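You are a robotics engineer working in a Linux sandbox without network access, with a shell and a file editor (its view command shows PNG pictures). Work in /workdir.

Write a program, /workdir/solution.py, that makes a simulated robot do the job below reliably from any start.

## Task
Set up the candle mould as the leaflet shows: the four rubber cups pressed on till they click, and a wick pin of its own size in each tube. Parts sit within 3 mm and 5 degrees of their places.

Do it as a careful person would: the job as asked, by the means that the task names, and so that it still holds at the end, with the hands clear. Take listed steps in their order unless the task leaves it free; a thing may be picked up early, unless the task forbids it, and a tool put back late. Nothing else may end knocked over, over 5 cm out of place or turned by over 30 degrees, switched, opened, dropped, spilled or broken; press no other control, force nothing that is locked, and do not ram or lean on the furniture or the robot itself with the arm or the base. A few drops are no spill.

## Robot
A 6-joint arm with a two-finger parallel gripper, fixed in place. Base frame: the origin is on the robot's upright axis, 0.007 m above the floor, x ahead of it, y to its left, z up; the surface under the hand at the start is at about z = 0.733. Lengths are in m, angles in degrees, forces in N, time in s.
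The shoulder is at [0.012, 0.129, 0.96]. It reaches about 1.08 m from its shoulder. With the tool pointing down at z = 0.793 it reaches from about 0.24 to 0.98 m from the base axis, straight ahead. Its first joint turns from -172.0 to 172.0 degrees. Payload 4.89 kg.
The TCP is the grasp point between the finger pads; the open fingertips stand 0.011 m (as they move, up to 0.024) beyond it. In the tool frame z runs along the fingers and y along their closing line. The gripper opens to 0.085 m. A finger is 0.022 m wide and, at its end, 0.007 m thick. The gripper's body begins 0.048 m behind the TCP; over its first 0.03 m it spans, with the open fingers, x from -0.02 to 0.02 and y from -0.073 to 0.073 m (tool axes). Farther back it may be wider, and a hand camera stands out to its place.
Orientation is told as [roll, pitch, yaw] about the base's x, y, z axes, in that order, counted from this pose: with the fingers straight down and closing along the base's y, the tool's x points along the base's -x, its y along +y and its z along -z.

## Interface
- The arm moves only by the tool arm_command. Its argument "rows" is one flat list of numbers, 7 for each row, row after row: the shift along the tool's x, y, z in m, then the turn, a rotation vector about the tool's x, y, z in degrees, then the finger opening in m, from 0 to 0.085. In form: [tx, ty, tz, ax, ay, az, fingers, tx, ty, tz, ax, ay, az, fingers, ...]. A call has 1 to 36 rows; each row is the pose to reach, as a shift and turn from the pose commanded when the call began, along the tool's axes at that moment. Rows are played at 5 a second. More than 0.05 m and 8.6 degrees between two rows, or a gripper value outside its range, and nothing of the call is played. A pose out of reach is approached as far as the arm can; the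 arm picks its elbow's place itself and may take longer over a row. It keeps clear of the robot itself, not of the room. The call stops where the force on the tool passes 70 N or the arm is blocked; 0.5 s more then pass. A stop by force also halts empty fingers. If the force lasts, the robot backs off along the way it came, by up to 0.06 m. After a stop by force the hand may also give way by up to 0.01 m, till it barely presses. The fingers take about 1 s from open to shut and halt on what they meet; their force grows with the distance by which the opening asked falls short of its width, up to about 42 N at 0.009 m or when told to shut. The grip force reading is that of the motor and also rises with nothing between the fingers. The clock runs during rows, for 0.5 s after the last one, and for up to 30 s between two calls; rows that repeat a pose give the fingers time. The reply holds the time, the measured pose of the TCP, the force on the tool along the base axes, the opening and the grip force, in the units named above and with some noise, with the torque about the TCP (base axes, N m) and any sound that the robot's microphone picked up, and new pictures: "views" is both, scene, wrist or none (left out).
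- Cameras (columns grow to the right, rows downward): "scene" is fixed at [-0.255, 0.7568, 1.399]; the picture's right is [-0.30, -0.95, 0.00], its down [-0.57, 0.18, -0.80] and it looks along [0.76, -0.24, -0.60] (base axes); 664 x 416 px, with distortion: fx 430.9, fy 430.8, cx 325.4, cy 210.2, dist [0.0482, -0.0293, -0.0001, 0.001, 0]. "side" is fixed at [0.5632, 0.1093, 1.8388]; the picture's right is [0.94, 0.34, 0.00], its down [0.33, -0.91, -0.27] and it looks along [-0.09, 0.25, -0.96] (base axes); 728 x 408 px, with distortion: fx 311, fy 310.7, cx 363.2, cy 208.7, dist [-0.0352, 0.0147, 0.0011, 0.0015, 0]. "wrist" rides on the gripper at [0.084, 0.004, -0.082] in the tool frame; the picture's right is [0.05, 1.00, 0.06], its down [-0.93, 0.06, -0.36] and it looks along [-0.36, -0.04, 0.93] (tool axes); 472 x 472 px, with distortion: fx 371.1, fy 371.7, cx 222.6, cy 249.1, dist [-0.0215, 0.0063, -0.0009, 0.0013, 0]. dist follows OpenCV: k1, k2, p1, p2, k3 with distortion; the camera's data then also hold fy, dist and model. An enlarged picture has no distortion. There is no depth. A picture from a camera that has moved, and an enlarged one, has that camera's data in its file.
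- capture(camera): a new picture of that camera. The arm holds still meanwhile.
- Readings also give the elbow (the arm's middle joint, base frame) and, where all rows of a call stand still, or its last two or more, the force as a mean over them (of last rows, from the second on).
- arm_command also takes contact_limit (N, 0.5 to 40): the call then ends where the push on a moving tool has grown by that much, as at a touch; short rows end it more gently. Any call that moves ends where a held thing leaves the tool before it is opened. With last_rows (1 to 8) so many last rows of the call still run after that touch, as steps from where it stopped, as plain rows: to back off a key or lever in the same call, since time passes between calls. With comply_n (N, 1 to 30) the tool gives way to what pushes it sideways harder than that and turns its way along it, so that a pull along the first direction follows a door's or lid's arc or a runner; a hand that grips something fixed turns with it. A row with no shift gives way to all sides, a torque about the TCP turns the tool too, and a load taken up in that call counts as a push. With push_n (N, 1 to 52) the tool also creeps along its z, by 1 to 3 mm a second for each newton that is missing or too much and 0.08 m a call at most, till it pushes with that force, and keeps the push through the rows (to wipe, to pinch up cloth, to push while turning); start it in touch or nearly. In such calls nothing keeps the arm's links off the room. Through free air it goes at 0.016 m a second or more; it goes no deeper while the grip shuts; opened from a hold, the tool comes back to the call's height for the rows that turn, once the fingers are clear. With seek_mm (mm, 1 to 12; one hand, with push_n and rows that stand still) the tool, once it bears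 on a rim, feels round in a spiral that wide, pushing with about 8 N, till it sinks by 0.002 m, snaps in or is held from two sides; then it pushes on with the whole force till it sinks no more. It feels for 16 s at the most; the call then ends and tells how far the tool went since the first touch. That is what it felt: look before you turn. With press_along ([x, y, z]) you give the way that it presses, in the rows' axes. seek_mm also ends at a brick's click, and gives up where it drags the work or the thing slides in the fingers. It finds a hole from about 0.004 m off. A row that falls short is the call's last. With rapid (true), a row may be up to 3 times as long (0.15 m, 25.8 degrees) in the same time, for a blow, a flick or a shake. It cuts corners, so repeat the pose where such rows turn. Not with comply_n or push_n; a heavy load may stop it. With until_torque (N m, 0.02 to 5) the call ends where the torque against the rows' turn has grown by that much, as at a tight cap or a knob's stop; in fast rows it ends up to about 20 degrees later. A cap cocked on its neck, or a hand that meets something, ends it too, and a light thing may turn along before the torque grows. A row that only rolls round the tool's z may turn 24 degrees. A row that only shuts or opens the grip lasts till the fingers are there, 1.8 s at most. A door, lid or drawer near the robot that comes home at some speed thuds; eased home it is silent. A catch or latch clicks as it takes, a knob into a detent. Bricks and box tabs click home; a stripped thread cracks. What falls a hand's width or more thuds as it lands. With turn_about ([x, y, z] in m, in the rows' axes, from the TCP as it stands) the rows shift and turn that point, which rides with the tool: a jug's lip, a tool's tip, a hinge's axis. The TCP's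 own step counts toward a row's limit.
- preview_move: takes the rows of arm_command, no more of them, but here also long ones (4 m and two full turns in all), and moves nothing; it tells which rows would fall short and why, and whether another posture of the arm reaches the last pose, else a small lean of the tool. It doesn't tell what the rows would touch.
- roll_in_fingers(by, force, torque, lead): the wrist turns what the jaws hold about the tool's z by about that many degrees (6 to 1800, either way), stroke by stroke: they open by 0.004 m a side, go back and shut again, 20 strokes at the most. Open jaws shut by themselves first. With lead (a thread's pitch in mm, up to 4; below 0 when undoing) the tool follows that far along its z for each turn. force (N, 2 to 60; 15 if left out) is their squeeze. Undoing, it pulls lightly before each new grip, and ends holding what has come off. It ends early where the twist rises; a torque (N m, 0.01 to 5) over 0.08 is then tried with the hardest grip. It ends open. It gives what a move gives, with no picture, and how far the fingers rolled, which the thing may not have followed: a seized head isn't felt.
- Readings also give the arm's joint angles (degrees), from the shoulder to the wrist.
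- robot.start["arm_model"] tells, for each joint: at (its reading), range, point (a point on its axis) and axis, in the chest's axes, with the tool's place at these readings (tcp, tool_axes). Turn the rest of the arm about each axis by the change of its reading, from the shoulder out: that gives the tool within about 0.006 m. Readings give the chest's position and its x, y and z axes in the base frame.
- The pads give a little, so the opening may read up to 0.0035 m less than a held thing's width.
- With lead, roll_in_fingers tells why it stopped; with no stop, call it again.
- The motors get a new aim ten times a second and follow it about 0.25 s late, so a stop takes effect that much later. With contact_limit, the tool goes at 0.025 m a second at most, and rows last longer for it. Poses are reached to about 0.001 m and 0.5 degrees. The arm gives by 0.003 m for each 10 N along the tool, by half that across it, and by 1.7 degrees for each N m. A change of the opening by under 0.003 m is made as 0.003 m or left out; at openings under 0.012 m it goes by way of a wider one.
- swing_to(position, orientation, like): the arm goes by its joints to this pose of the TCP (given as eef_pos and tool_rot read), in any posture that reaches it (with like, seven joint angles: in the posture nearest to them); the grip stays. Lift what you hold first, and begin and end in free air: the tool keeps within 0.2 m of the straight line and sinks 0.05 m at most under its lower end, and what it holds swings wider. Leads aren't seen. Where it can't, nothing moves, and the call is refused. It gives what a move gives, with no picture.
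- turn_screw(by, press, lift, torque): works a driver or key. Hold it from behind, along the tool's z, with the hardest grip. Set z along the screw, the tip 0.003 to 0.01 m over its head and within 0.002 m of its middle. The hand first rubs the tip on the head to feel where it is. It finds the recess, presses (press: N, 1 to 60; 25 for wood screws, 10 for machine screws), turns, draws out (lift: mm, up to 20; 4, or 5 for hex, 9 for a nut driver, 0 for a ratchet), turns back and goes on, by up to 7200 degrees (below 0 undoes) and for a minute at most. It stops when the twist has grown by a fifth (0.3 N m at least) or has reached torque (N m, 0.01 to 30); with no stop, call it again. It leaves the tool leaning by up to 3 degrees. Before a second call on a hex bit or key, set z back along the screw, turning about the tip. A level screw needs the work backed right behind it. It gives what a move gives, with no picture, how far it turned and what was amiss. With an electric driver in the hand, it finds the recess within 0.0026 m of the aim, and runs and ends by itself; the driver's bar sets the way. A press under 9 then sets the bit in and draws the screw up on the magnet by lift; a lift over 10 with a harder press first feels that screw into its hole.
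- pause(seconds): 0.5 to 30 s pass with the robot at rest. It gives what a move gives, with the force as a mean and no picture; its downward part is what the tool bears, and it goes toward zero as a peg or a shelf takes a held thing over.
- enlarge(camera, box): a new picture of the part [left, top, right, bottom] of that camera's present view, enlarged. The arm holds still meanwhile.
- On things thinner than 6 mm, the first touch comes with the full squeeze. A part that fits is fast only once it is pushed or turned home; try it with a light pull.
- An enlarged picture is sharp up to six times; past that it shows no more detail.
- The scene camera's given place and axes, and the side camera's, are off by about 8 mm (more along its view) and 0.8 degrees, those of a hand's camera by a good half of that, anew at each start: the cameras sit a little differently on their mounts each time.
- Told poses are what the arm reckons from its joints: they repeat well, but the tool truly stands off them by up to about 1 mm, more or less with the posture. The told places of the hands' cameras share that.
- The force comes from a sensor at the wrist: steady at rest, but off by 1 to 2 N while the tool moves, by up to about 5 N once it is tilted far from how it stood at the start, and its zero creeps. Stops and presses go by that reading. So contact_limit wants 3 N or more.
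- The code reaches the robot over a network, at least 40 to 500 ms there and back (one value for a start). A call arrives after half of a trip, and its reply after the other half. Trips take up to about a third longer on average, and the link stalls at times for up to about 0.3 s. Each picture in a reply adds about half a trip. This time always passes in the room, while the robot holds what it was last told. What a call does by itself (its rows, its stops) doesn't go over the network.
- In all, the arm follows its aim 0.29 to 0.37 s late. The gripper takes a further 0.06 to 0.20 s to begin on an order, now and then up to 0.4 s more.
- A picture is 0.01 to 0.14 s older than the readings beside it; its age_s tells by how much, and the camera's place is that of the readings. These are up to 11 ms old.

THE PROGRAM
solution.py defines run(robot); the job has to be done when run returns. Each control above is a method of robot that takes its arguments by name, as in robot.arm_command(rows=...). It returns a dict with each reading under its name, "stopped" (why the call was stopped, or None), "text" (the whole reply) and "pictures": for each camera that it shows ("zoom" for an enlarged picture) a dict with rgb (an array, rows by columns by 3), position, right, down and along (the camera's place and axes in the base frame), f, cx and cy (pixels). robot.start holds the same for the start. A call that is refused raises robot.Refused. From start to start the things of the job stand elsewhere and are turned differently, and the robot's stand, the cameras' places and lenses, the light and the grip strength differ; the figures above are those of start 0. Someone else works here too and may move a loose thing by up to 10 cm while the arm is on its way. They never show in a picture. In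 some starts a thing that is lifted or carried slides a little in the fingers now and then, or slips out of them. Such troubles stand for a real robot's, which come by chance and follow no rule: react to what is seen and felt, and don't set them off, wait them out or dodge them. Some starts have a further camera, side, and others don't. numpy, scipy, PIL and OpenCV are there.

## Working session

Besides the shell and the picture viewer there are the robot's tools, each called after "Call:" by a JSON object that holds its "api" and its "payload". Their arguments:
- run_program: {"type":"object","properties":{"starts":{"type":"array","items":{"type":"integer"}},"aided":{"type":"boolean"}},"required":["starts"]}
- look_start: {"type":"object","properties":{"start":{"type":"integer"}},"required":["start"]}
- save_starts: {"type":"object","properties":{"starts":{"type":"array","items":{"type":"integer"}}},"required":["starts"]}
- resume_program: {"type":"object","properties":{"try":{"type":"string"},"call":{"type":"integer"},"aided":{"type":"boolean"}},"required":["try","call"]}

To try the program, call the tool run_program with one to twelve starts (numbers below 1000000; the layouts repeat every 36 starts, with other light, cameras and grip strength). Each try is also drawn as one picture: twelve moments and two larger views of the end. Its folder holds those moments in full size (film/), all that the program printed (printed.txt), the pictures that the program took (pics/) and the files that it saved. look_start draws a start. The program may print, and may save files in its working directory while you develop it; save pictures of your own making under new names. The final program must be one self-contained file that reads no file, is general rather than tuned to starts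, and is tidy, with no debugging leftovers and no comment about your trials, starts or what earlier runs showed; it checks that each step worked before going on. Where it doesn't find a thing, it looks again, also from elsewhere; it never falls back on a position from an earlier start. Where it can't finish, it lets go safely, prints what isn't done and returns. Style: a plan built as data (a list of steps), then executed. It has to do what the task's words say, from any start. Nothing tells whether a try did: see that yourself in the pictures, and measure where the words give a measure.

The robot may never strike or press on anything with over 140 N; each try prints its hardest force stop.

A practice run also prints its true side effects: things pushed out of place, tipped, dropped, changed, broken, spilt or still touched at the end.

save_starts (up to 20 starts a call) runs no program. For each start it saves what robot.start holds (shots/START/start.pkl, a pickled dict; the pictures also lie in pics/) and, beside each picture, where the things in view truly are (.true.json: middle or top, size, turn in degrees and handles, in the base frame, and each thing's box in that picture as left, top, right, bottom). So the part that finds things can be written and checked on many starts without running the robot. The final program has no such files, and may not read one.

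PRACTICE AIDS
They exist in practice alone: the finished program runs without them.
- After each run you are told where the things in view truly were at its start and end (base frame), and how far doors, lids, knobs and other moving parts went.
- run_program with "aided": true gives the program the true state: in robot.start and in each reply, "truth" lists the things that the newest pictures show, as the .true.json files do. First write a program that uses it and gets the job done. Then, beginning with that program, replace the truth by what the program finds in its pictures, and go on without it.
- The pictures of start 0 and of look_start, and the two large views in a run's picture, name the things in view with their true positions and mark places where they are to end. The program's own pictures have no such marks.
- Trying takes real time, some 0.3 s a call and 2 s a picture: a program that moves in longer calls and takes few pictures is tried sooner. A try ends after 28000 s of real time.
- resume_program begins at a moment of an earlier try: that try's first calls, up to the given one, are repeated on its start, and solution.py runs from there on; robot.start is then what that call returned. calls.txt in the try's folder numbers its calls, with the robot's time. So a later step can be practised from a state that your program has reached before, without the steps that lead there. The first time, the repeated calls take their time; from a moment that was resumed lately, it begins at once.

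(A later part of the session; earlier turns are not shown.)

```bash
cd /workdir && cat parts/70_bench.py; cat dev/debug.py dev/ed.py
```

```text
# ---------------------------------------------------------------- keeping track of the table

class Setback(Exception):
    """Something did not go as it should."""


TABLE_LEVEL = 0.733
PARTS = ["cup"] * 4 + ["upright", "stout tube", "slim tube", "stout pin", "slim pin"] * 2
SURE, LIKELY = 0.3, 0.08


def sector(middle, half_angle, near, far):
    def inside(points):
        reach = np.linalg.norm(points[:, :2], axis=1)
        return (near < reach) & (reach < far) & (angle_between(points[:, :2], middle[:2]) < half_angle)
    return inside


def circle(middle, radius):
    return lambda points: np.linalg.norm((points - middle)[:, :2], axis=1) < radius


def borne_out(thing, views, others):
    return agreement(thing, views, others)[0] > 0.45


def settle(thing, views, others, reach):
    """Fits a thing that rests somewhere; one that is nearly upright is taken to be so."""
    if not thing.large or thing.kind == "rail":
        fit([thing], views, others, (reach, 3, 1.5, 1), (4, 4, 4, 6, 6, 6))
    if angle_between(thing.axis, Z) < (6 if thing.kind == "cup" else 1.5):
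        thing.pose = turned(thing.pose, frame(Z, thing.pose[:3, 0]) @ thing.pose[:3, :3].T, thing.middle)
        rise = 0.1 if thing.large and thing.kind != "rail" else 2
        fit([thing], views, others, (reach if thing.large else 1.5, 1.5, 1), (3, 3, rise, 0.001, 0.001, 1))


class Bench:
    """What the robot knows of the things on the table. It looks for them and moves among them."""

    def __init__(self, arm):
        self.arm, self.things, self.mould, self.missing = arm, [], [], []
        self.kit = self.tabletop = self.held = self.in_hand = None

    def others(self, *things):
        return [other for other in self.things if other not in things]

    def room(self):
        return Room(self.others(self.held), self.arm.kinematics)

    def travel(self, goal):
        """Crosses over to a tool pose. Tells whether it got there."""
        load = apply(self.in_hand, self.held.shape.skin) if self.held else np.zeros((0, 3))
        rows = self.room().route(self.arm.tool, goal, (self.arm.opening, self.arm.asked), load)
        return self.arm.play([*rows, goal])

    def go(self, goal):
        if not self.travel(goal):
            raise Setback("the arm was stopped on its way")

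    def look_round(self, points, count, distance, wide=False, ignore=None):
        """Views of some points from several sides."""
        views = []
        for _ in range(count):
            vantage = self.room().vantage(self.arm, points, distance, views, ignore)
            if vantage is None:
                raise Setback("there is no place to look from")
            self.go(vantage)
            if self.held:
                self.held.pose = self.arm.tool @ self.in_hand
            if wide and not self.held and self.arm.asked < OPEN:
                self.arm.set_fingers(OPEN)
            views.append(self.arm.look_wide(sharp=True) if wide else self.arm.look_at(points, 0.04))
        return views

    def scan(self, middle, reach=0.73, half_angle=45):
        """Views from high above, along an arc round the robot."""
        arm, views = self.arm, []
        station = pose(turn(Y, -10) @ FINGERS_DOWN @ turn(Z, 90), (reach, 0, TABLE_LEVEL + 0.48))
        way = 1 if bearing(arm.tool[:3, 3]) < bearing(middle) else -1
        for angle in bearing(middle) + way * np.arange(-half_angle, half_angle + 1, 15):
            goal = pose(turn(Z, angle)) @ station
            raised = arm.kinematics.drawn_in(shifted(arm.tool, Z * (goal[2, 3] - arm.tool[2, 3])))
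            if self.things:
                self.go(goal)
            elif not arm.play([*straight(arm.tool, raised), *arm.kinematics.sweep(raised, goal), goal]):
                raise Setback("the arm was stopped while looking over the table")
            if arm.asked < OPEN:
                arm.set_fingers(OPEN)
            views.append(arm.look_wide(sharp=True))
        return views

    def new(self, *kinds):
        return [Thing(kind, pose(), self.kit) for kind in kinds]

    def find_base(self):
        """Finds the base and the leaflet behind it, and gauges the kit and the camera. Gives the views."""
        overseer = camera_pose(self.arm.robot.start["pictures"]["scene"])
        middle = overseer[:3, 3] + overseer[:3, 2] * (TABLE_LEVEL - overseer[2, 3]) / overseer[2, 2]
        for reach, half_angle in ((0.73, 45), (0.7, 60), (0.6, 90)):
            views = self.scan(middle, reach, half_angle)
            base = gauge_base(views, TABLE_LEVEL)
            if base is None:
                continue
            self.kit, middle = base.kit, base.middle
            self.things = [base, *search(self.new("leaflet"), views, [base], sector(middle, 35, 0.95, 1.3), LIKELY)]
            close = self.look_round(base.skin, 3, 0.34, wide=True, ignore=base)
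            base = gauge_base(views + close, TABLE_LEVEL)
            if all(borne_out(base, [view], ()) for view in close):
                self.kit, self.things[0], self.mould = base.kit, base, [base]
                return views + close
        raise Setback("the base wasn't found")

    def survey(self):
        """Finds the base, the holders and the parts."""
        views = self.find_base()
        middle = self.mould[0].middle
        for kind in ("rail", "rack", "tray"):
            for reach in (None, 0.64):
                views += self.scan(middle, reach, 60) if reach else []
                found = search(self.new(kind), views, self.things, sector(middle, 60 if reach else 45, 0.55, 1.08), LIKELY)
                if found:
                    break
            else:
                raise Setback(f"the {kind} wasn't found")
            self.things += found
        for holder in self.things[-2:]:
            close = self.look_round(holder.skin, 2, 0.42, wide=True, ignore=holder)
            settle(holder, close, self.things, 5)
            views += close
        self.missing = self.new(*PARTS)
        self.look_for_missing(views, sector(middle, 52, 0.48, 1.18), SURE)
        if self.missing:
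            self.look_for_missing(views + self.scan(middle, 0.6, 53), sector(middle, 60, 0.4, 1.2), LIKELY)
        skin = np.vstack([thing.skin for thing in self.things])
        self.tabletop = cv2.convexHull(np.float32(skin[skin[:, 2] < self.kit.level + 0.012, :2]))

    def look_for_missing(self, views, area, least):
        for found in search(self.missing, views, self.things, area, least):
            thing = next(thing for thing in reversed(self.missing) if thing.kind == found.kind)
            thing.pose = found.pose
            self.missing.remove(thing)
            self.things.append(thing)

    def lose(self, thing):
        """Looks round the last known place of a thing that is no longer there."""
        self.things.remove(thing)
        self.missing.append(thing)
        place = np.r_[thing.middle[:2], self.kit.level + 0.02]
        views = self.look_round(place + 0.08 * turn(Z, np.arange(0, 360, 30)) @ X, 3, 0.42, wide=True)
        self.look_for_missing(views, circle(place, 0.22), (SURE + LIKELY) / 2)

    def look_everywhere(self):
        middle = self.mould[0].middle
        views = self.scan(middle, 0.76, 53) + self.scan(middle, 0.58, 60)
        self.look_for_missing(views, sector(middle, 70, 0.35, 1.2), LIKELY)

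    def follow_mould(self, views, reach, about):
        """Fits the base with all that is on it. Tells whether the views bear it out."""
        before = [thing.pose for thing in self.mould]
        slack = (3, 3, 0.5 if len(views) > 1 else 0.001, 0.001, 0.001, 1)
        fit(self.mould, views, self.things, (reach, 2, 1), slack, pose(place=about))
        shares, weights = np.transpose([agreement(thing, views, self.things) for thing in self.mould])
        if np.average(shares, weights=weights) > 0.4:
            return True
        for thing, T in zip(self.mould, before):
            thing.pose = T
        return False

    def find_mould(self):
        """Looks at the mould from two sides, and for it if it has been moved. Gives the views."""
        base = self.mould[0]
        for distance in (0.3, 0.45, 0.45):
            skin = np.vstack([thing.skin for thing in self.mould])
            views = self.look_round(skin, 2, distance, wide=True, ignore=base)
            if self.follow_mould(views, 5, base.middle):
                return views
            top = next(thing for thing in reversed(self.mould) if thing.large)
            above = top.pose[2, 3] - base.pose[2, 3]
            for found in search([top], views, self.others(*self.mould), circle(base.middle, 0.16), LIKELY, above):
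                move = nearest_spin(top, found.pose) @ inverse(top.pose)
                for thing in self.mould:
                    thing.pose = move @ thing.pose
        raise Setback("the mould is no longer where it was")

    def inspect(self, thing):
        """Looks at a thing and its neighbours from two sides. Gives the views, or None if it isn't there."""
        views = self.look_round(thing.skin, 2, 0.33 if thing.large else 0.24, wide=thing.large, ignore=thing)
        near = [other for other in self.others(thing) if other.shape.distance(apply(inverse(other.pose), [thing.middle])) < 0.05]
        if set(near) & set(self.mould):
            self.follow_mould(views, 3, thing.middle)
        for other in near:
            if other not in self.mould and other.kind != "leaflet":
                settle(other, views, self.things, 3)
        settle(thing, views, self.things, 6)
        if thing.kind == "cup":
            flipped = thing.at(turned(thing.pose, turn(thing.pose[:3, 0], 180), thing.middle))
            thing.pose = max(thing, flipped, key=lambda guess: agreement(guess, views, self.others(thing))[0]).pose
        return views if all(borne_out(thing, [view], self.things) for view in views) else None

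    def free_spots(self, near, count):
        """Clear places on the table within easy reach, the best first."""
        span = np.arange(-1, 1, 0.015)
        spots = np.array([p for p in product(span, span) if cv2.pointPolygonTest(self.tabletop, p, True) > 0.03])
        skin = np.vstack([thing.skin[::4, :2] for thing in self.others(self.held)])
        room = cKDTree(skin).query(spots)[0]
        costs = (np.maximum(0.12 - room, 0) / 0.025) ** 2 + ((np.linalg.norm(spots, axis=1) - 0.72) / 0.15) ** 2
        costs += np.linalg.norm(spots - near[:2], axis=1) / 0.4
        chosen = []
        for _ in range(count):
            chosen.append(np.r_[spots[costs.argmin()], self.kit.level])
            costs[np.linalg.norm(spots - chosen[-1][:2], axis=1) < 0.12] = np.inf
        return chosen




# ---- dev logging
import sys,pickle,time,os,traceback
_LOG=open('out.txt','w',buffering=1); _S={}; _VIEWS=[]
np.set_printoptions(suppress=True,linewidth=200,legacy='1.25')
def say(*a): print('%4.0f'%_S['job'].arm.reading['time_s'] if 'job' in _S else '',*a,file=_LOG)
def _r(v,k=1000,n=1): return '['+' '.join('%g'%(x+0) for x in (np.asarray(v)*k).round(n))+']'
def _d(A,B,c,R=np.eye(3)): return '%s%s'%(_r((apply(B,c)-apply(A,c))@R),_r(rotation_vector(B[:3,:3]@A[:3,:3].T)@R,1))
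def _t(t): return '%s%s/%.0f'%(t.kind,_r(t.middle,1,3),angle_between(t.axis,Z))
def wrap(cls,name):
    def deco(f):
        old=getattr(cls,name) if cls else globals()[name]
        def new(*a,**k): return f(old,*a,**k)
        setattr(cls,name,new) if cls else globals().__setitem__(name,new)
    return deco
def _state():
    j=_S['job']; b=j.bench
    if not b.kit: return None
    ix=lambda t:b.things.index(t) if t in b.things else None
    return dict(fix=j.arm.mount.fix,told=j.arm.mount.told,kit=(b.kit.scale,b.kit.level,b.kit.grey),things=[(t.kind,t.pose.copy()) for t in b.things],mould=[ix(t) for t in b.mould],missing=[t.kind for t in b.missing],held=ix(b.held),in_hand=b.in_hand,
      fitted={tuple(s):ix(t) for s,t in j.fitted.items()},tabletop=b.tabletop,calls=_S['calls'],asked=j.arm.asked)
@wrap(Job,'__init__')
def _(old,self,robot): old(self,robot); _S['job']=self
@wrap(Arm,'_view')
def _(old,self,boxes):
    v=old(self,boxes); v.n=len(_VIEWS)
    _VIEWS.append(dict(jpg=cv2.imencode('.jpg',v.rgb,[1,95,cv2.IMWRITE_JPEG_SAMPLING_FACTOR,cv2.IMWRITE_JPEG_SAMPLING_FACTOR_444])[1],f=v.f,centre=v.centre,told=v.told,opening=v.opening,n=v.n,state=_state(),truth=_S.get('truth'),by=[f.name for f in traceback.extract_stack() if f.name not in('new','_')][-3:-1])); return v
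@wrap(None,'borne_out')
def _(old,thing,views,others):
    r=old(thing,views,others); s,n=agreement(thing,views,others); _S.setdefault('bo',[]).append('v%s:%.2f/%.0f%s'%(views[-1].n,s,n,'' if r else '!')); return r
def _bo(): return ' '.join(_S.pop('bo',[]))
_N={'oak upright':'upright','holed rail':'rail','slim pewter tube':'slim tube','stout pewter tube':'stout tube','slim wick pin':'slim pin','stout wick pin':'stout pin','rubber cup':'cup','candle mould base':'base'}
def _tr(t):
    c=[o for o in _S.get('truth') or () if _N[o['name']]==t.kind]
    if not c: return ''
    o=min(c,key=lambda o:np.linalg.norm(t.middle-o['centre'])); return 'true%s/%.0f'%(_r(o['centre']-t.middle,n=0),o['tilt']-angle_between(t.axis,Z))
@wrap(None,'search')
def _(old,wanted,*a):
    t0=time.process_time(); n=len(wanted); r=old(wanted,*a); say('search %d/%d %.0fs'%(len(r),n,time.process_time()-t0),*['%s:%.2f'%(_t(t),t.merit) for t in r if t.merit<.4 or n<4]); return r
@wrap(Bench,'inspect')
def _(old,self,t):
    P=t.pose.copy(); r=old(self,t); say('inspect',_t(t),_r(t.middle-apply(P,t.shape.middle)),' '.join(_bo().split()[-2:]),_tr(t)); return r
@wrap(Bench,'follow_mould')
def _(old,self,views,reach,about):
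    b=self.mould[0]; P=b.pose.copy(); r=old(self,views,reach,about); sh,w=np.transpose([agreement(t,views,self.things) for t in self.mould])
    say('  mould',_d(P,b.pose,apply(inverse(P),about),P[:3,:3]).split('][')[0]+']','v%d:%.2f/%.0f'%(views[-1].n,np.average(sh,weights=w),w.sum()),'' if r else '!'); return r
@wrap(Job,'take')
def _(old,self,m,views):
    t=m.thing; say('take cost %.1f hold %d tilt %.0f>%.0f open +%.0f'%(m.cost,HOLDS[t.kind].index(m.hold),angle_between((t.pose@m.grip)[:3,2],-Z),angle_between((m.goal@m.grip)[:3,2],-Z),(m.opening-m.width)/MM),'call',_S['calls']); return old(self,m,views)
@wrap(Job,'see_held')
def _(old,self,view):
    b=self.bench; P=b.in_hand.copy(); r=old(self,view); say('  held',_r((apply(b.in_hand@inverse(P),Z*.016)-Z*.016)[::2]),'%.1f'%rotation_vector(b.in_hand[:3,:3]@P[:3,:3].T)[1],'w%.1f/%.0fN'%((self.arm.opening-self.move.width)/MM,self.arm.reading['gripper_force']),_bo(),_tr(b.held)); return r
@wrap(Job,'in_place')
def _(old,self,part,seat,views):
    r=old(self,part,seat,views); say('  in_place' if r else '  NOT in place',*seat,_d(nearest_spin(part,self.seat_pose(seat)),part.pose,part.shape.middle,self.bench.mould[0].pose[:3,:3]),_bo(),_tr(part)); return r
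@wrap(Arm,'lower')
def _(old,self,goal,*a,**k):
    r=old(self,goal,*a,**k); say('  lower short %.1f'%((self.tool[2,3]-goal[2,3])/MM),'' if r else 'touch'); return r
@wrap(Arm,'press')
def _(old,self,*a,**k):
    p=self.tool[:3,3]; old(self,*a,**k); say('  press',a,_r(self.tool[:3,3]-p),self.reading['force'],str(self.reading['stopped']).split(': ')[-1].split(';')[0][:70])
@wrap(Setback,'__init__')
def _(old,self,*a): old(self,*a); say('SETBACK',*a,_bo(),'call',_S['calls'])
class _Robot:
    def __init__(self,robot): self._r=robot; self.start=robot.start; self.Refused=robot.Refused; _S['calls']=0
    def __getattr__(self,name):
        def call(**k):
            _S['calls']+=1; r=getattr(self._r,name)(**k)
            if r.get('pictures'): _S['truth']=r.get('truth')
            if r.get('heard'): say('  heard',r['heard'])
            if r.get('stopped') and 'push_n' not in k and not('contact_limit' in k and 'left' not in r['stopped']): say('  STOP',r['stopped'].split(';')[0][11:90])
            return r
        return call
_run=run; _STATES=[]
def _step(step):
    def action(job,*a):
        say('==',step.title,'call',_S['calls']); _STATES.append((step.title,_state())); step.action(job,*a)
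    return step._replace(action=action)
def restore(job,st):
    b=job.bench; job.arm.mount.fix=st['fix']; job.arm.mount.told=st['told']; job.arm.asked=st['asked']; b.kit=Kit(*st['kit']); b.things=[Thing(k,P,b.kit) for k,P in st['things']]
    b.mould=[b.things[i] for i in st['mould']]; b.missing=b.new(*st['missing']); b.tabletop=st['tabletop']; job.fitted={Seat(*s):b.things[i] for s,i in st['fitted'].items()}
def run(robot):
    global PLAN
    R=_Robot(robot)
    if 'RESUME' in globals():
        start,st=RESUME; now=robot.start; R.start=start
        def again(job): job.arm.reading=now if 'eef_pos' in now else R.pause(seconds=.5); restore(job,st)
        PLAN=[Step('restore',again)]+PLAN
    PLAN=[_step(s) for s in PLAN]
    try: _run(R)
    except BaseException: say(traceback.format_exc()); raise
    finally:
        say('END cpu %.0f'%time.process_time()); _STATES.append(('end',_state()))
        pickle.dump(dict(shots=_VIEWS,states=_STATES,start=R.start),open('job.pkl','wb'))
import glob
def _f(k): return glob.glob('/workdir/parts/%s*.py'%k)[0] if isinstance(k,int) else k
def sub(f,a,b):
    f=_f(f); s=open(f).read(); assert s.count(a)>=1,(f,a); open(f,'w').write(s.replace(a,b))
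def span(f,a,b,new):
    f=_f(f); s=open(f).read(); i=s.index(a); j=s.index(b,i+1) if b else len(s); open(f,'w').write(s[:i]+new+s[j:])
```

```bash
cd /workdir && cat parts/80_job.py
```

```text
# ---------------------------------------------------------------- the job

class Seat(NamedTuple):
    """Where a part belongs: its kind and its place (mm) along the base."""
    kind: str
    x: float

    @property
    def family(self):
        return self.kind.split()[-1]


class Manner(NamedTuple):
    """How a family of parts is handled.

    height (mm) and yaw: its pose on the base. entry: from how far above it is fitted. squeeze: how much
    less than its width the fingers are asked for. rests: the tilts at which it may be put down, best first.
    """
    height: float
    yaw: float
    entry: float
    squeeze: float
    rests: tuple


MANNERS = {
    "cup": Manner(12, 0, 0.026, 0.008, (0, 90)),
    "upright": Manner(11.7, 90, 0.034, 0.009, (0, 90)),
    "rail": Manner(101.7, 0, 0.032, 0.009, (0,)),
    "stout tube": Manner(21.7, 0, 0.102, 0.005, (86.4,)),
    "slim tube": Manner(21.7, 0, 0.102, 0.005, (86.4,)),
    "stout pin": Manner(93.7, 0, 0.05, 0.005, (68.8, 124)),
    "slim pin": Manner(93.7, 0, 0.05, 0.005, (75.3, 110)),
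}
ATTEMPTS = 10
REGRASP_COST = 4


class Job:
    """The steps that the plan is made of."""

    def __init__(self, robot):
        self.arm = Arm(robot)
        self.bench = Bench(self.arm)
        self.fitted, self.pressed, self.failed_picks = {}, set(), []
        self.move = self.taken_from = None

    # Planning

    def seat_pose(self, seat):
        base, manner = self.bench.mould[0], MANNERS[seat.kind]
        return pose(base.pose[:3, :3] @ turn(Z, manner.yaw), base.point(seat.x, 0, manner.height))

    def guides(self, seat):
        """The fitted parts that a part goes onto or into."""
        family = {"rail": "upright", "tube": "rail", "pin": "tube"}.get(seat.family)
        return [part for other, part in self.fitted.items()
                if other.family == family and (family != "tube" or other.x == seat.x)]

    def aim(self, seat):
        """The pose that a part is to get, by the parts that guide it."""
        T, guides = self.seat_pose(seat), self.guides(seat)
        if seat.family == "rail":
            a, b = (upright.point(0, 0, 105) for upright in guides)
            T[:3, :3], T[:2, 3] = frame(Z, b - a), (a + b)[:2] / 2
        elif guides:
            T[:2, 3] = guides[0].point(*((seat.x, 0, 12) if seat.family == "tube" else (0, 0, 112)))[:2]
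        return T

    def loose(self, kind):
        return [thing for thing in self.bench.others(*self.bench.mould) if thing.kind == kind]

    def plan_fitting(self, part, seat):
        return plan_move(part, [self.aim(seat)], MANNERS[part.kind].entry, self.bench.others(part),
                         self.arm.kinematics, self.failed_picks, fitting=True)

    def plan_aside(self, part, obstacles=()):
        """A way to lay a part on a clear spot, so that it can be taken well from there."""
        best = Move(np.inf)
        for rank, tilt in enumerate(MANNERS[part.kind].rests):
            for spot in self.bench.free_spots(part.middle, 3):
                if best.cost > 3 + 6 * rank:
                    move = plan_move(part, resting_poses(part, spot, tilt), APPROACH, self.bench.others(part) + list(obstacles),
                                     self.arm.kinematics, self.failed_picks, fitting=False)
                    best = min(best, move._replace(cost=move.cost + 6 * rank), key=lambda move: move.cost)
        return best

    # Handling

    def take(self, move, views):
        arm, bench, part = self.arm, self.bench, move.thing
        arm.asked = move.opening
        bench.go(shifted(part.pose @ move.grip, Z * APPROACH))
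        close = arm.look_at(part.skin)
        settle(part, [*views, close], bench.things, 2)
        pick = part.pose @ move.grip
        self.failed_picks.append(pick)
        if not borne_out(part, [close], bench.things):
            raise Setback(f"the {part.kind} is no longer where it was")
        arm.lower(pick, APPROACH)
        if arm.tool[2, 3] > pick[2, 3] + 1.5 * MM:
            raise Setback(f"the fingers met something beside the {part.kind}")
        arm.set_fingers(move.width - MANNERS[part.kind].squeeze, wait=1)
        bench.held, bench.in_hand, self.move, self.taken_from = part, inverse(move.grip), move, part.pose
        bench.in_hand[:3, 3] += apply(inverse(arm.tool), pick[:3, 3]) * (1, 0, 1)
        arm.rise(APPROACH, 0.01)
        if not self.see_held(arm.look_at(self.held_part().skin)):
            arm.lower(pick, arm.tool[2, 3] - pick[2, 3])
            self.release()
            part.pose = pick @ inverse(move.grip)
            raise Setback(f"the {part.kind} didn't come with the hand")
        self.failed_picks.pop()

    def held_part(self):
        self.bench.held.pose = self.arm.tool @ self.bench.in_hand
        return self.bench.held

    def see_held(self, view):
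        """Finds how the held part sits between the pads. Tells whether it is there."""
        part, tool = self.held_part(), self.arm.tool
        pads = shifted(tool, tool[:3, 2] * 0.016)
        for reach in (2, 5, 10):
            guess = Thing("squeezed cup" if part.kind == "cup" else part.kind, part.pose, part.kit)
            if part.kind == "cup":
                guess.pose = pose(frame(part.axis, np.cross(tool[:3, 1], part.axis)), part.pose[:3, 3])
            fit([guess], [view], self.bench.others(part), (reach, reach / 2, 1.5, 1), np.multiply((0.1, 0.05, 0.1, 0.03, 0.3, 0.03), reach), pads)
            if borne_out(guess, [view], self.bench.others(part)):
                part.pose = nearest_spin(part, guess.pose)
                self.bench.in_hand = inverse(tool) @ part.pose
                return True
        return False

    def carry(self, goal):
        """Brings the held part to a pose in free air."""
        for _ in range(3):
            if self.bench.travel(goal @ inverse(self.bench.in_hand)):
                return
            if not self.see_held(self.arm.look_at(self.held_part().skin)):
                break
        raise Setback(f"the {self.bench.held.kind} didn't get to its place")

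    def release(self):
        self.held_part()
        self.arm.set_fingers(self.move.width + RELEASE_GAP)
        self.bench.held = None
        self.arm.rise(APPROACH, 0.015)

    def lay_down(self, goal):
        self.carry(shifted(goal, Z * APPROACH))
        if not self.see_held(self.arm.look_at(self.held_part().skin)):
            raise Setback(f"the {self.bench.held.kind} has slipped")
        self.arm.lower(shifted(goal, -Z * MM) @ inverse(self.bench.in_hand), APPROACH)
        self.release()

    def insert(self, seat, goal):
        """Brings the held part over its seat, lines it up by eye and lowers it by feel."""
        arm, bench, entry = self.arm, self.bench, MANNERS[seat.kind].entry
        peek = -0.08 * goal[:3, 1] * np.sign(goal[:3, 1] @ goal[:3, 3]) * (seat.kind == "rail")
        for _ in range(3):
            self.carry(shifted(goal, Z * entry + peek))
            part, view = self.held_part(), arm.look_wide(sharp=True)
            if not self.see_held(view):
                raise Setback(f"the {part.kind} has slipped")
            if not bench.follow_mould([view], 5, goal[:3, 3]):
                self.let_go()
                bench.find_mould()
                raise Setback("the mould was moved")
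            goal = nearest_spin(part, self.aim(seat))
            seated = goal @ inverse(bench.in_hand)
            if self.slide_home(seated, entry, 9 * MM if seat.kind == "cup" else 2.5 * MM):
                return
            arm.rise(seated[2, 3] + entry - arm.tool[2, 3], 0.01)
        raise Setback(f"the {seat.kind} didn't go in")

    def slide_home(self, seated, height, tolerance):
        arm = self.arm
        for _ in range(3):
            arm.lower(shifted(seated, -Z * 2 * MM), height + 2 * MM)
            stuck = arm.tool[2, 3] - seated[2, 3]
            if stuck < tolerance:
                return True
            arm.press(8, seek_mm=3)
            seated[:2, 3], height = arm.tool[:2, 3], arm.tool[2, 3] - seated[2, 3]
            if height < tolerance or height > stuck - 3 * MM:
                return height < tolerance
        return False

    def press_home(self, cup):
        """Presses a cup that stands on its stud with the fingertips, harder and harder till it clicks."""
        arm, R = self.arm, (self.move.goal @ self.move.grip)[:3, :3]
        arm.asked = 0.012
        tips = R @ (-np.clip(R[2, 0] * 0.12, -0.01, 0.01), 0, tip_reach(arm.asked))
        touch = pose(R, cup.point(0, 0, 13) - tips)
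        self.bench.go(shifted(touch, Z * 0.025))
        arm.heard.clear()
        if arm.lower(touch, 0.025) and arm.force[2] < 2:
            raise Setback("the fingers missed the cup")
        for force in (14, 26, 38, 46, 52):
            if not arm.heard:
                arm.press(force, seconds=1.6)
        self.pressed.add(cup)
        arm.rise(APPROACH, 0.01)

    def in_place(self, part, seat, views):
        """Whether the views show a part in its seat."""
        wanted = part.at(nearest_spin(part, self.seat_pose(seat)))
        off = np.linalg.norm(rotation_vector(wanted.pose[:3, :3].T @ part.pose[:3, :3]))
        return borne_out(part, views, self.bench.things) and np.linalg.norm(part.middle - wanted.middle) < 3 * MM and off < 5

    def let_go(self):
        """Frees the hand without dropping anything."""
        arm, bench = self.arm, self.bench
        if bench.held:
            part = self.held_part()
            arm.set_fingers(self.move.width - 0.009)
            if self.move.width > 0.006 and arm.opening < arm.asked + 1.5 * MM:
                part.pose, bench.held = shifted(part.pose, Z * (bench.kit.level - part.skin[:, 2].min())), None
                return
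            spot = bench.free_spots(part.middle, 1)[0]
            lying = part.at(pose(turn(Z, bearing(spot) - bearing(self.taken_from[:3, 3]))) @ self.taken_from)
            goal = shifted(lying.pose, spot - (*lying.middle[:2], lying.skin[:, 2].min()))
            goal = (self.taken_from if part.large else goal) @ inverse(bench.in_hand)
            bench.go(shifted(goal, Z * APPROACH))
            arm.lower(goal, APPROACH)
            self.release()
        else:
            arm.rise(0.02, 0.01)

    def persist(self, attempt, *arguments):
        """Repeats an attempt till it tells that the work is done."""
        trouble = "it took too many attempts"
        for _ in range(ATTEMPTS):
            try:
                if attempt(*arguments):
                    return
            except Setback as setback:
                trouble = str(setback)
                self.let_go()
        raise Setback(trouble)

    def try_to_fit(self, seat):
        bench = self.bench
        if not self.loose(seat.kind):
            bench.look_everywhere()
            if not self.loose(seat.kind):
                raise Setback(f"no {seat.kind} was found")
        part = min(self.loose(seat.kind), key=lambda part: -1 if np.linalg.norm(part.middle[:2] - self.aim(seat)[:2, 3]) < 0.03
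                   else self.plan_fitting(part, seat).cost)
        views = bench.inspect(part)
        if not views:
            bench.lose(part)
            return False
        if part.kind == "cup" and part not in self.pressed and np.linalg.norm(part.middle[:2] - self.aim(seat)[:2, 3]) < 2 * MM:
            self.press_home(part)
            part.pose = self.aim(seat)
            return False
        if self.in_place(part, seat, views):
            self.fitted[seat] = part
            bench.mould.append(part)
            return True
        direct = self.plan_fitting(part, seat)
        aside = self.plan_aside(part) if direct.cost > REGRASP_COST else direct
        if aside.cost + REGRASP_COST < direct.cost:
            self.take(aside, views)
            self.lay_down(aside.goal)
            return False
        if not direct.thing:
            raise Setback(f"the {part.kind} can't be taken where it lies")
        self.take(direct, views)
        self.insert(seat, direct.goal)
        self.release()
        part.pose = nearest_spin(part, self.aim(seat))
        return False

    def try_to_clear(self):
        bench = self.bench
        frame_parts = [Thing(seat.kind, self.seat_pose(seat), bench.kit) for seat in FRAME]
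        base = bench.mould[0]
        for part in bench.others(*bench.mould):
            gap = base.shape.distance(apply(inverse(base.pose), part.skin) * (1, 1, 0)).min()
            if part.family in ("tube", "pin") and (gap < 0.004 or gap < 0.06 and self.plan_aside(part, frame_parts).cost > self.plan_aside(part).cost + 1):
                views = bench.inspect(part)
                if not views:
                    bench.lose(part)
                    return False
                move = self.plan_aside(part)
                if move.thing:
                    self.take(move, views)
                    self.lay_down(move.goal)
                    return False
        return True

    # The steps

    def survey(self):
        self.bench.survey()

    def clear_base(self):
        self.persist(self.try_to_clear)

    def fit_part(self, seat):
        self.persist(self.try_to_fit, seat)

    def check_mould(self):
        views = self.bench.find_mould()
        for seat, part in self.fitted.items():
            if seat.family != "cup":
                settle(part, views, self.bench.things, 2)
                if not self.in_place(part, seat, views):
                    raise Setback(f"a {seat.kind} doesn't show in its place")


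class Step(NamedTuple):
    title: str
    action: object
    arguments: tuple = ()


SIZES = {-29: "stout", 29: "stout", -81: "slim", 81: "slim"}
FRAME = [*(Seat("upright", x) for x in SOCKETS), Seat("rail", 0)]
SEATS = [*(Seat("cup", x) for x in STUDS), *FRAME,
         *(Seat(f"{size} {family}", x) for family in ("tube", "pin") for x, size in SIZES.items())]
PLAN = [
    Step("find the base and the parts", Job.survey),
    Step("move parts away that lie on or against the base", Job.clear_base),
    *(Step(f"fit the {seat.kind} at {seat.x:+d} mm", Job.fit_part, (seat,)) for seat in SEATS),
    Step("check the finished mould", Job.check_mould),
]


def run(robot):
    job = Job(robot)
    for number, step in enumerate(PLAN):
        try:
            step.action(job, *step.arguments)
        except (Setback, robot.Refused) as trouble:
            print(f"Stopped, as {trouble}. Not done: {'; '.join(step.title for step in PLAN[number:])}.")
            return
    print("The candle mould is set up.")
```

```bash
cd /workdir && cat parts/30_views.py; cat dev/lib.py dev/t10.py dev/v.py dev/resume.py
```

```text
# ---------------------------------------------------------------- pictures

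def sample(image, pixels):
    """Bilinear values of an image at an array of (column, row)."""
    flat = np.asarray(pixels, np.float32).reshape(-1, 2)
    count = len(flat)
    sheet = np.zeros((count // 1024 + 1, 1024, 2), np.float32)
    sheet.reshape(-1, 2)[:count] = flat
    values = cv2.remap(image, sheet, None, cv2.INTER_LINEAR, borderMode=cv2.BORDER_REPLICATE)
    return values.reshape(-1, *image.shape[2:])[:count].reshape(pixels.shape[:-1] + image.shape[2:])


def stitch(tiles):
    """Joins enlarged pictures from one place: the picture, its focal length and its centre."""
    f = np.mean([tile["f"] for tile in tiles])
    centres = [np.array([tile["cx"], tile["cy"]]) for tile in tiles]
    if len(tiles) == 1:
        return tiles[0]["rgb"], f, centres[0]
    low = np.min([-c / t["f"] for t, c in zip(tiles, centres)], axis=0) * f + 3
    high = np.max([(t["rgb"].shape[1::-1] - c) / t["f"] for t, c in zip(tiles, centres)], axis=0) * f - 3
    size = tuple(int(n) for n in high - low)
    total, weights = 0, 1e-9
    for tile, centre in zip(tiles, centres):
        zoom = f / tile["f"]
        warp = np.column_stack([np.eye(2) * zoom, -low - centre * zoom])
        fade = np.outer(*(np.bartlett(n) + 1e-3 for n in tile["rgb"].shape[:2])).astype(np.float32)
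        fade = cv2.warpAffine(fade, warp, size)[..., None]
        total = total + fade * cv2.warpAffine(tile["rgb"], warp, size, borderMode=cv2.BORDER_REPLICATE)
        weights = weights + fade
    return np.round(total / weights).astype(np.uint8), f, -low


def camera_pose(picture):
    axes = np.column_stack([picture["right"], picture["down"], picture["along"]])
    return pose(Rotation.from_matrix(axes).as_matrix(), picture["position"])


@dataclass
class Mount:
    """The wrist camera's told pose on the tool, and the correction to it."""
    told: np.ndarray
    fix: np.ndarray

    @property
    def true(self):
        return self.told @ self.fix


class View:
    """A picture from the wrist camera, with the pose and opening that the hand had."""

    def __init__(self, tiles, mount, opening):
        self.rgb, self.f, self.centre = stitch(tiles)
        self.told, self.mount, self.opening = camera_pose(tiles[-1]), mount, opening
        self._tones = {}

    @property
    def camera(self):
        return self.told @ self.mount.fix

    @property
    def tool(self):
        return self.told @ inverse(self.mount.told)

    def project(self, points):
        """Pixels and depths of points in the base frame."""
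        local = apply(inverse(self.camera), points)
        depth = np.maximum(local[..., 2], 0.01)
        return local[..., :2] * (self.f / depth[..., None]) + self.centre, depth

    def on_level(self, pixels, height):
        """Where the rays through these pixels meet a level plane."""
        camera = self.camera
        flat = (pixels - self.centre) / self.f
        rays = flat @ camera[:3, :2].T + camera[:3, 2]
        return camera[:3, 3] + rays * (height - camera[2, 3]) / np.minimum(rays[..., 2:], -0.05)

    def frames(self, pixels, border=2):
        limit = np.array(self.rgb.shape[1::-1]) - 1 - border
        return np.all((pixels >= border) & (pixels <= limit), axis=-1)

    def shows(self, points, others=()):
        """Which points lie in the picture, hidden neither by the fingers nor by the other things."""
        bodies = [(hand_shape(round(self.opening, 3)), self.tool)] + [(o.shape, o.pose) for o in others]
        return self.frames(self.project(points)[0]) & in_sight(points, self.camera[:3, 3], bodies)

    def tones(self, blur):
        """The blurred picture on a log scale, on which contrast doesn't depend on the light."""
        if blur not in self._tones:
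            self._tones[blur] = np.log(cv2.GaussianBlur(self.rgb.astype(np.float32), (0, 0), blur) + 40)
        return self._tones[blur]


def in_sight(points, eye, bodies, margin=0.4 * MM):
    """Which points none of the bodies, given as (shape, pose), hides from the eye."""
    seen = np.ones(len(points), bool)
    rays = unit(points - eye)
    for shape, T in bodies:
        to_body = apply(T, shape.middle) - eye
        miss = to_body @ to_body - (rays @ to_body) ** 2
        near = seen & (miss < (shape.radius + 2 * MM) ** 2)
        if near.any():
            back = inverse(T)
            seen[near] = ~shape.hides(apply(back, points[near]), apply(back, eye), margin)
    return seen


class EdgeMatch:
    """A thing's edges in one view, each with the picture's nearest steps of colour."""

    TAPS = 12
    CLEAR_STEP = 0.05
    NOISE = 0.5 * MM

    def __init__(self, view, thing, others, reach, offset=np.zeros(3)):
        self.view, self.thing = view, thing
        edges = thing.shape.outline(apply(inverse(thing.pose), view.camera[:3, 3]))
        points = apply(thing.pose, edges[:, :3])
        edges = edges[view.frames(view.project(points)[0]) if thing.kind == "pads" else
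                      view.shows(points, [other for other in others if other is not thing])]
        points = apply(thing.pose, edges[:, :3]) + offset
        pixels, depth = view.project(points)
        ahead = view.project(points + edges[:, 3:6] @ thing.pose[:3, :3].T * MM)[0] - pixels
        self.points = edges[:, :3] / thing.shape.mm
        self.pixel_size = view.project(thing.middle)[1] / view.f
        self.weight = edges[:, 6] * np.linalg.norm(ahead, axis=1) * depth / view.f / MM
        self.origin, along = pixels, unit(ahead)
        self.normal = along[:, ::-1] * (-1, 1)
        stride = max(0.6, reach / self.pixel_size / self.TAPS)
        taps = np.arange(-self.TAPS - 2, self.TAPS + 3) * stride
        probe = pixels[:, None] + taps[:, None] * self.normal[:, None]
        tones = view.tones(0.7 if stride < 1.4 else 1.5 if stride < 3 else 3)
        spread = max(1.2, 0.4 * MM / self.pixel_size)
        profile = sum(sample(tones, probe + k * spread * along[:, None]) for k in (-1, 0, 1)) / 3
        self._find_steps(np.exp(profile), stride)

    def _find_steps(self, profile, stride):
        change = profile[:, 2:] - profile[:, :-2]
        step = np.linalg.norm(change, axis=-1)
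        contrast = np.linalg.norm(change / profile[:, 1:-1], axis=-1)[:, 1:-1]
        before, here, after = step[:, :-2], step[:, 1:-1], step[:, 2:]
        peaks = np.where((here > before) & (here >= after), contrast, 0)
        fine = np.clip((after - before) / np.maximum(4 * here - 2 * before - 2 * after, 1e-9), -0.5, 0.5)
        best = np.argsort(-peaks, axis=1)[:, :4]
        self.steps = (best - self.TAPS + np.take_along_axis(fine, best, 1)) * stride * self.pixel_size
        peaks = np.take_along_axis(peaks, best, 1) ** 2
        self.clarity = peaks / (peaks + self.CLEAR_STEP ** 2)

    def compare(self, tolerance, offset=np.zeros(3)):
        """The edge points, their misses (m) from the likeliest steps, and how far those are trusted."""
        points = apply(self.thing.pose, self.points * self.thing.shape.mm) + offset
        moved = np.sum((self.view.project(points)[0] - self.origin) * self.normal, axis=1)
        misses = self.steps - (moved * self.pixel_size)[:, None]
        trust = self.clarity / (1 + (misses / max(tolerance, 1.2 * self.pixel_size)) ** 2) ** 2
        pick = np.arange(len(points)), trust.argmax(1)
        return points, misses[pick], trust[pick]

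    def directions(self, points):
        """For each edge point, how its miss shrinks with a shift of the point."""
        camera = self.view.camera
        local = apply(inverse(camera), points)
        inward = -np.sum(self.normal * local[:, :2], axis=1) / local[:, 2]
        gain = self.view.f * self.pixel_size / local[:, 2:]
        return np.column_stack([self.normal, inward]) * gain @ camera[:3, :3].T

    def equations(self, tolerance, pivot=np.eye(4), offset=np.zeros(3)):
        """Rows, weights and misses for changes of the mount, the scale, the thing's pose and the view's place."""
        points, misses, trust = self.compare(tolerance, offset)
        push, camera = self.directions(points), self.view.camera
        local, sideways = apply(inverse(camera), points), push @ camera[:3, :3]
        rows = np.column_stack([-sideways, -np.cross(local, sideways),
                                np.sum(push * (points - self.thing.pose[:3, 3]), axis=1),
                                push @ pivot[:3, :3], np.cross(points - pivot[:3, 3], push) @ pivot[:3, :3], push])
        return rows, trust * self.weight / (self.NOISE ** 2 + self.pixel_size ** 2), misses


def agreement(thing, views, others=(), rivals=()):
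    """The share of the thing's visible edges that the views bear out, and how many are visible.

    Edges that lie on the image of a rival don't count for it.
    """
    found = visible = 1e-9
    for view in views:
        match = EdgeMatch(view, thing, others, 1.5 * MM)
        offset = np.zeros(3)
        for tolerance in (1.2 * MM, 0.8 * MM, 0.6 * MM):
            points, misses, trust = match.compare(tolerance, offset)
            rows = match.directions(points)
            pull = rows.T * trust * match.weight
            offset += np.linalg.solve(pull @ rows + 2 * np.eye(3), pull @ misses - 2 * offset)
        points, _, trust = match.compare(0.6 * MM, offset)
        eye = view.camera[:3, 3]
        own = in_sight(2 * points - eye, eye, [(rival.shape, rival.pose) for rival in rivals], 2 * MM)
        found += trust * own @ match.weight
        visible += match.weight.sum()
    return found / (visible + 5), visible


POSTURE_ERROR = 0.35 * MM


def fit(things, views, others, reaches, slack, pivot=None, kit=None):
    """Moves the things, as one body, till their edges lie on those in the views.

    reaches: how far (mm) edges are sought, round by round. slack: how far the pose may be off, in mm
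    and degrees along and about the pivot's axes. The arm's reckoning differs a little between
    postures, so each view but the last may shift. With a kit, its scale and the camera's mount are
    fitted as well, with the open finger pads as a gauge.
    """
    mount = views[0].mount
    pivot = pose(place=things[0].middle) if pivot is None else pivot
    common = np.r_[4 * MM, 4 * MM, 8 * MM, [0.008] * 3, 0.03] if kit else np.full(7, 1e-9)
    spread = np.r_[common, np.multiply(slack[:3], MM), np.radians(slack[3:]), [POSTURE_ERROR] * 3 * len(views)]
    if not kit:
        spread[-3:] = 1e-9
    total = np.zeros(len(spread))
    offsets = total[13:].reshape(-1, 3)
    for reach in np.multiply(reaches, MM):
        matches = [(j, EdgeMatch(view, thing, others, reach, offsets[j]))
                   for thing in things for j, view in enumerate(views)]
        pads = [EdgeMatch(view, Thing("pads", view.tool, kit), (), reach) for view in views[-3:] if kit]
        for tolerance in reach * np.array([0.9, 0.7, 0.5, 0.4]):
            stiffness, pull = np.eye(len(spread)), -total / spread
            terms = [(np.r_[:13, 13 + 3 * j:16 + 3 * j], *match.equations(tolerance, pivot, offsets[j]))
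                     for j, match in matches]
            for columns, rows, weights, misses in terms + [(np.r_[:6], *m.equations(tolerance)) for m in pads]:
                rows = rows[:, :len(columns)] * spread[columns]
                stiffness[np.ix_(columns, columns)] += rows.T * weights @ rows
                pull[columns] += rows.T * weights @ misses
            change = np.linalg.solve(stiffness, pull) * spread
            total += change
            move = pivot @ pose(Rotation.from_rotvec(change[10:13]).as_matrix(), change[7:10]) @ inverse(pivot)
            for thing in things:
                thing.pose = move @ thing.pose
            if kit:
                mount.fix = mount.fix @ pose(Rotation.from_rotvec(change[3:6]).as_matrix(), change[:3])
                kit.scale *= 1 + change[6]


import os
os.environ['OPENBLAS_NUM_THREADS']='1'
import pickle,sys,json,time,glob
sys.path.insert(0,'/workdir/dev')
from sheet import sheet
for _f in sorted(glob.glob('/workdir/parts/*.py')): exec(compile(open(_f).read(),_f,'exec'))
cv2.setNumThreads(1)
np.set_printoptions(suppress=True,linewidth=170,legacy='1.25')
def toolpose(r): return pose(Rotation.from_euler('xyz',r['tool_rot'],degrees=True).as_matrix()@np.diag([-1.,1,-1]),r['eef_pos'])
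def load(path):
    D=pickle.load(open(path,'rb')); st=D['start']; w=st['pictures']['wrist']
    m=Mount(inverse(toolpose(st))@camera_pose(w),pose())
    if 'views' in D:
        V=[]
        for n,d in D['views']:
            v=View.__new__(View); v.__dict__.update(d,mount=m,_tones={}); V.append((n,v))
        return st,m,V
    V=[];L=D['log'];i=0
    while i<len(L):
        n=4 if L[i][0] in('survey','cal','tray','rack') else 2 if L[i][0]=='fing' else 1
        V.append((L[i][0],View([l[1] for l in L[i:i+n]],m,L[i][3]['grip_width']))); i+=n
    return st,m,V
def draw(view,things,others=(),crop=None,size=472,colour=(255,255,0)):
    im=view.rgb[:,:,::-1].copy(); lo=np.zeros(2); k=size/max(im.shape[:2])
    if crop is not None:
        uv=view.project(crop.skin)[0]; c=(uv.min(0)+uv.max(0))/2; h=(uv.max(0)-uv.min(0)).max()*0.7; lo=c-h; k=size/(2*h)
    im=cv2.warpAffine(im,np.column_stack([np.eye(2)*k,-lo*k]),(size,size),flags=cv2.INTER_CUBIC)
    for t in things:
        e=t.shape.outline(apply(inverse(t.pose),view.camera[:3,3])); P=apply(t.pose,e[:,:3])
        if t.kind!='pads': P=P[view.shows(P,[o for o in others if o is not t])]
        for u in (view.project(P)[0]-lo)*k: cv2.circle(im,tuple(int(round(x*16)) for x in u),8,colour,-1,cv2.LINE_AA,4)
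    return im
NAMES={'candle mould base':'base','oak upright':'upright','holed rail':'rail','slim pewter tube':'slim tube','stout pewter tube':'stout tube','slim wick pin':'slim pin','stout wick pin':'stout pin','rubber cup':'cup'}
SURVEYS=sorted(glob.glob('/workdir/runs/00[46]_*/log.pkl')+glob.glob('/workdir/runs/01[345]_*/log.pkl'))
def scene(s):
    f=[f for f in SURVEYS if f.split('/')[3].split('start')[1]==str(s)][-1]; st,m,V=load(f)
    m.fix,sc,lv,grey,T=pickle.load(open(f.replace('log.pkl','things.pkl'),'rb')); kit=Kit(sc,lv,grey)
    return st,V,[Thing(k,P,kit) for k,P in T]
def jobrun(name):
    f=sorted(glob.glob('/workdir/runs/*%s/job.pkl'%(name if '_' in str(name) else 'start%s'%name)))[-1]; D=pickle.load(open(f,'rb')); return D
def state_things(st):
    kit=Kit(*st['kit']); return [Thing(k,P,kit) for k,P in st['things']]
def shot(D,n,after=True):
    d=D['shots'][n]; st=(D['shots'][n+1]['state'] if after and n+1<len(D['shots']) else d['state']) or D['states'][-1][1]
    v=View.__new__(View); v.__dict__.update(d,rgb=cv2.imdecode(d['jpg'],1),mount=Mount(st['told'],st['fix']),_tones={}); T=state_things(st)
    s0=d['state']
    if s0 and s0['held'] is not None: T[s0['held']].pose=v.tool@(st if st['held']==s0['held'] else s0)['in_hand']
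    elif st['held'] is not None and s0: T[st['held']].pose=s0['things'][st['held']][1]
    return v,T
exec(open('dev/lib.py').read())
SIZES=dict(zip(STUDS,("slim","stout","stout","slim")))
PL=[('cup',x,11.7,0,20) for x in STUDS]+[('upright',x,11.7,90,32) for x in SOCKETS]+[('rail',0,101.7,0,32)]+[(SIZES[x]+' tube',x,21.7,0,104) for x in(-29,29,-81,81)]+[(SIZES[x]+' pin',x,93.7,0,50) for x in(-29,29,-81,81)]
for s in sys.argv[1].split(','):
    st,V,T=scene(s); K=Kinematics(st); B=T[0]; loose=[t for t in T if t.family in('cup','upright','rail','tube','pin')]; out=[]; t0=time.time()
    for kind,x,z,yaw,rise in PL:
        goal=pose(B.pose[:3,:3]@turn(Z,yaw),B.point(x,0,z)); C=[t for t in loose if t.kind==kind]
        m=min((plan_move(t,[goal],rise*MM,[o for o in T if o is not t],K,True) for t in C),key=lambda m:m.cost)
        t=m.thing or C[0]; tag=kind[:2]+kind.split()[-1][0]
        d=lambda m:'%.1f/h%d/%.0f/%.0f/o%.0f'%(m.cost,HOLDS[kind].index(m.hold),angle_between((t.pose@m.grip)[:3,2],-Z),angle_between((m.goal@m.grip)[:3,2],-Z),(m.opening-m.width)/MM) if m.thing else 'NONE'
        txt='%s:%.1f'%(tag,m.cost) if m.cost<5 else '%s[%.0f]:%s'%(tag,angle_between(t.axis,Z),d(m))
        if m.cost>6:
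            spot=turn(Z,bearing(B.middle))@X*0.5; G=[]
            for yaw in(40,70,100,-40,-70,-100):
                R=turn(Z,bearing(-spot)+yaw)@turn(Y,{'slim pin':74.6,'stout pin':68,'cup':0,'upright':0,'rail':0}.get(kind,86)); P=(t.shape.skin-t.shape.middle)@R.T
                G.append(pose(R,spot-R@t.shape.middle+Z*(B.kit.level-P[:,2].min())))
            m=plan_move(t,G,.045,[o for o in T if o is not t],K,False); txt+='>>'+d(m)+(str(t.middle.round(3).tolist()) if m.cost>7 else '')
        out.append(txt); t.pose=goal; loose.remove(t)
    print(s,'%.0fs'%(time.time()-t0),*[o for o in out if '/' in o and not('>>' in o and m.cost<0)])
exec(open('dev/lib.py').read())
ims=[]; size=int(os.environ.get('S',300))
for a in sys.argv[1:]:
    name,ns=a.split(':'); D=jobrun(name)
    for n in ns.split(','):
        v,T=shot(D,int(n.strip('r'))); im=draw(v,[] if 'r' in n else T,T,size=size); cv2.putText(im,'%s:%s %s'%(name,n,v.by[0]),(4,14),0,.45,(0,255,255)); ims.append(im)
sheet(ims,'v/x.png',min(len(ims),1500//size))
# usage: resume.py run call [extra.py]  -> writes solution.py that goes on from the step that began at that call
exec(open('dev/lib.py').read())
import base64,zlib
D=jobrun(sys.argv[1]); call=int(sys.argv[2]); title,st=[(t,s) for t,s in D['states'] if s and s['calls']==call and t!='restore'][-1]
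start=dict(D['start']); start['pictures']={k:{**p,'rgb':p['rgb']*0} for k,p in start['pictures'].items()}
src=''.join(open(f).read() for f in sorted(glob.glob('parts/*.py')))+open('dev/debug.py').read()
src+='\nimport base64,zlib\nRESUME=pickle.loads(zlib.decompress(base64.b64decode(%r)))\n'%base64.b64encode(zlib.compress(pickle.dumps((start,st))))
src+='PLAN=PLAN[[s.title for s in PLAN].index(%r):]\n'%title
for f in sys.argv[3:]: src+=open(f).read() if f.endswith('.py') else f+'\n'
open('solution.py','w').write(src); print(title)
```

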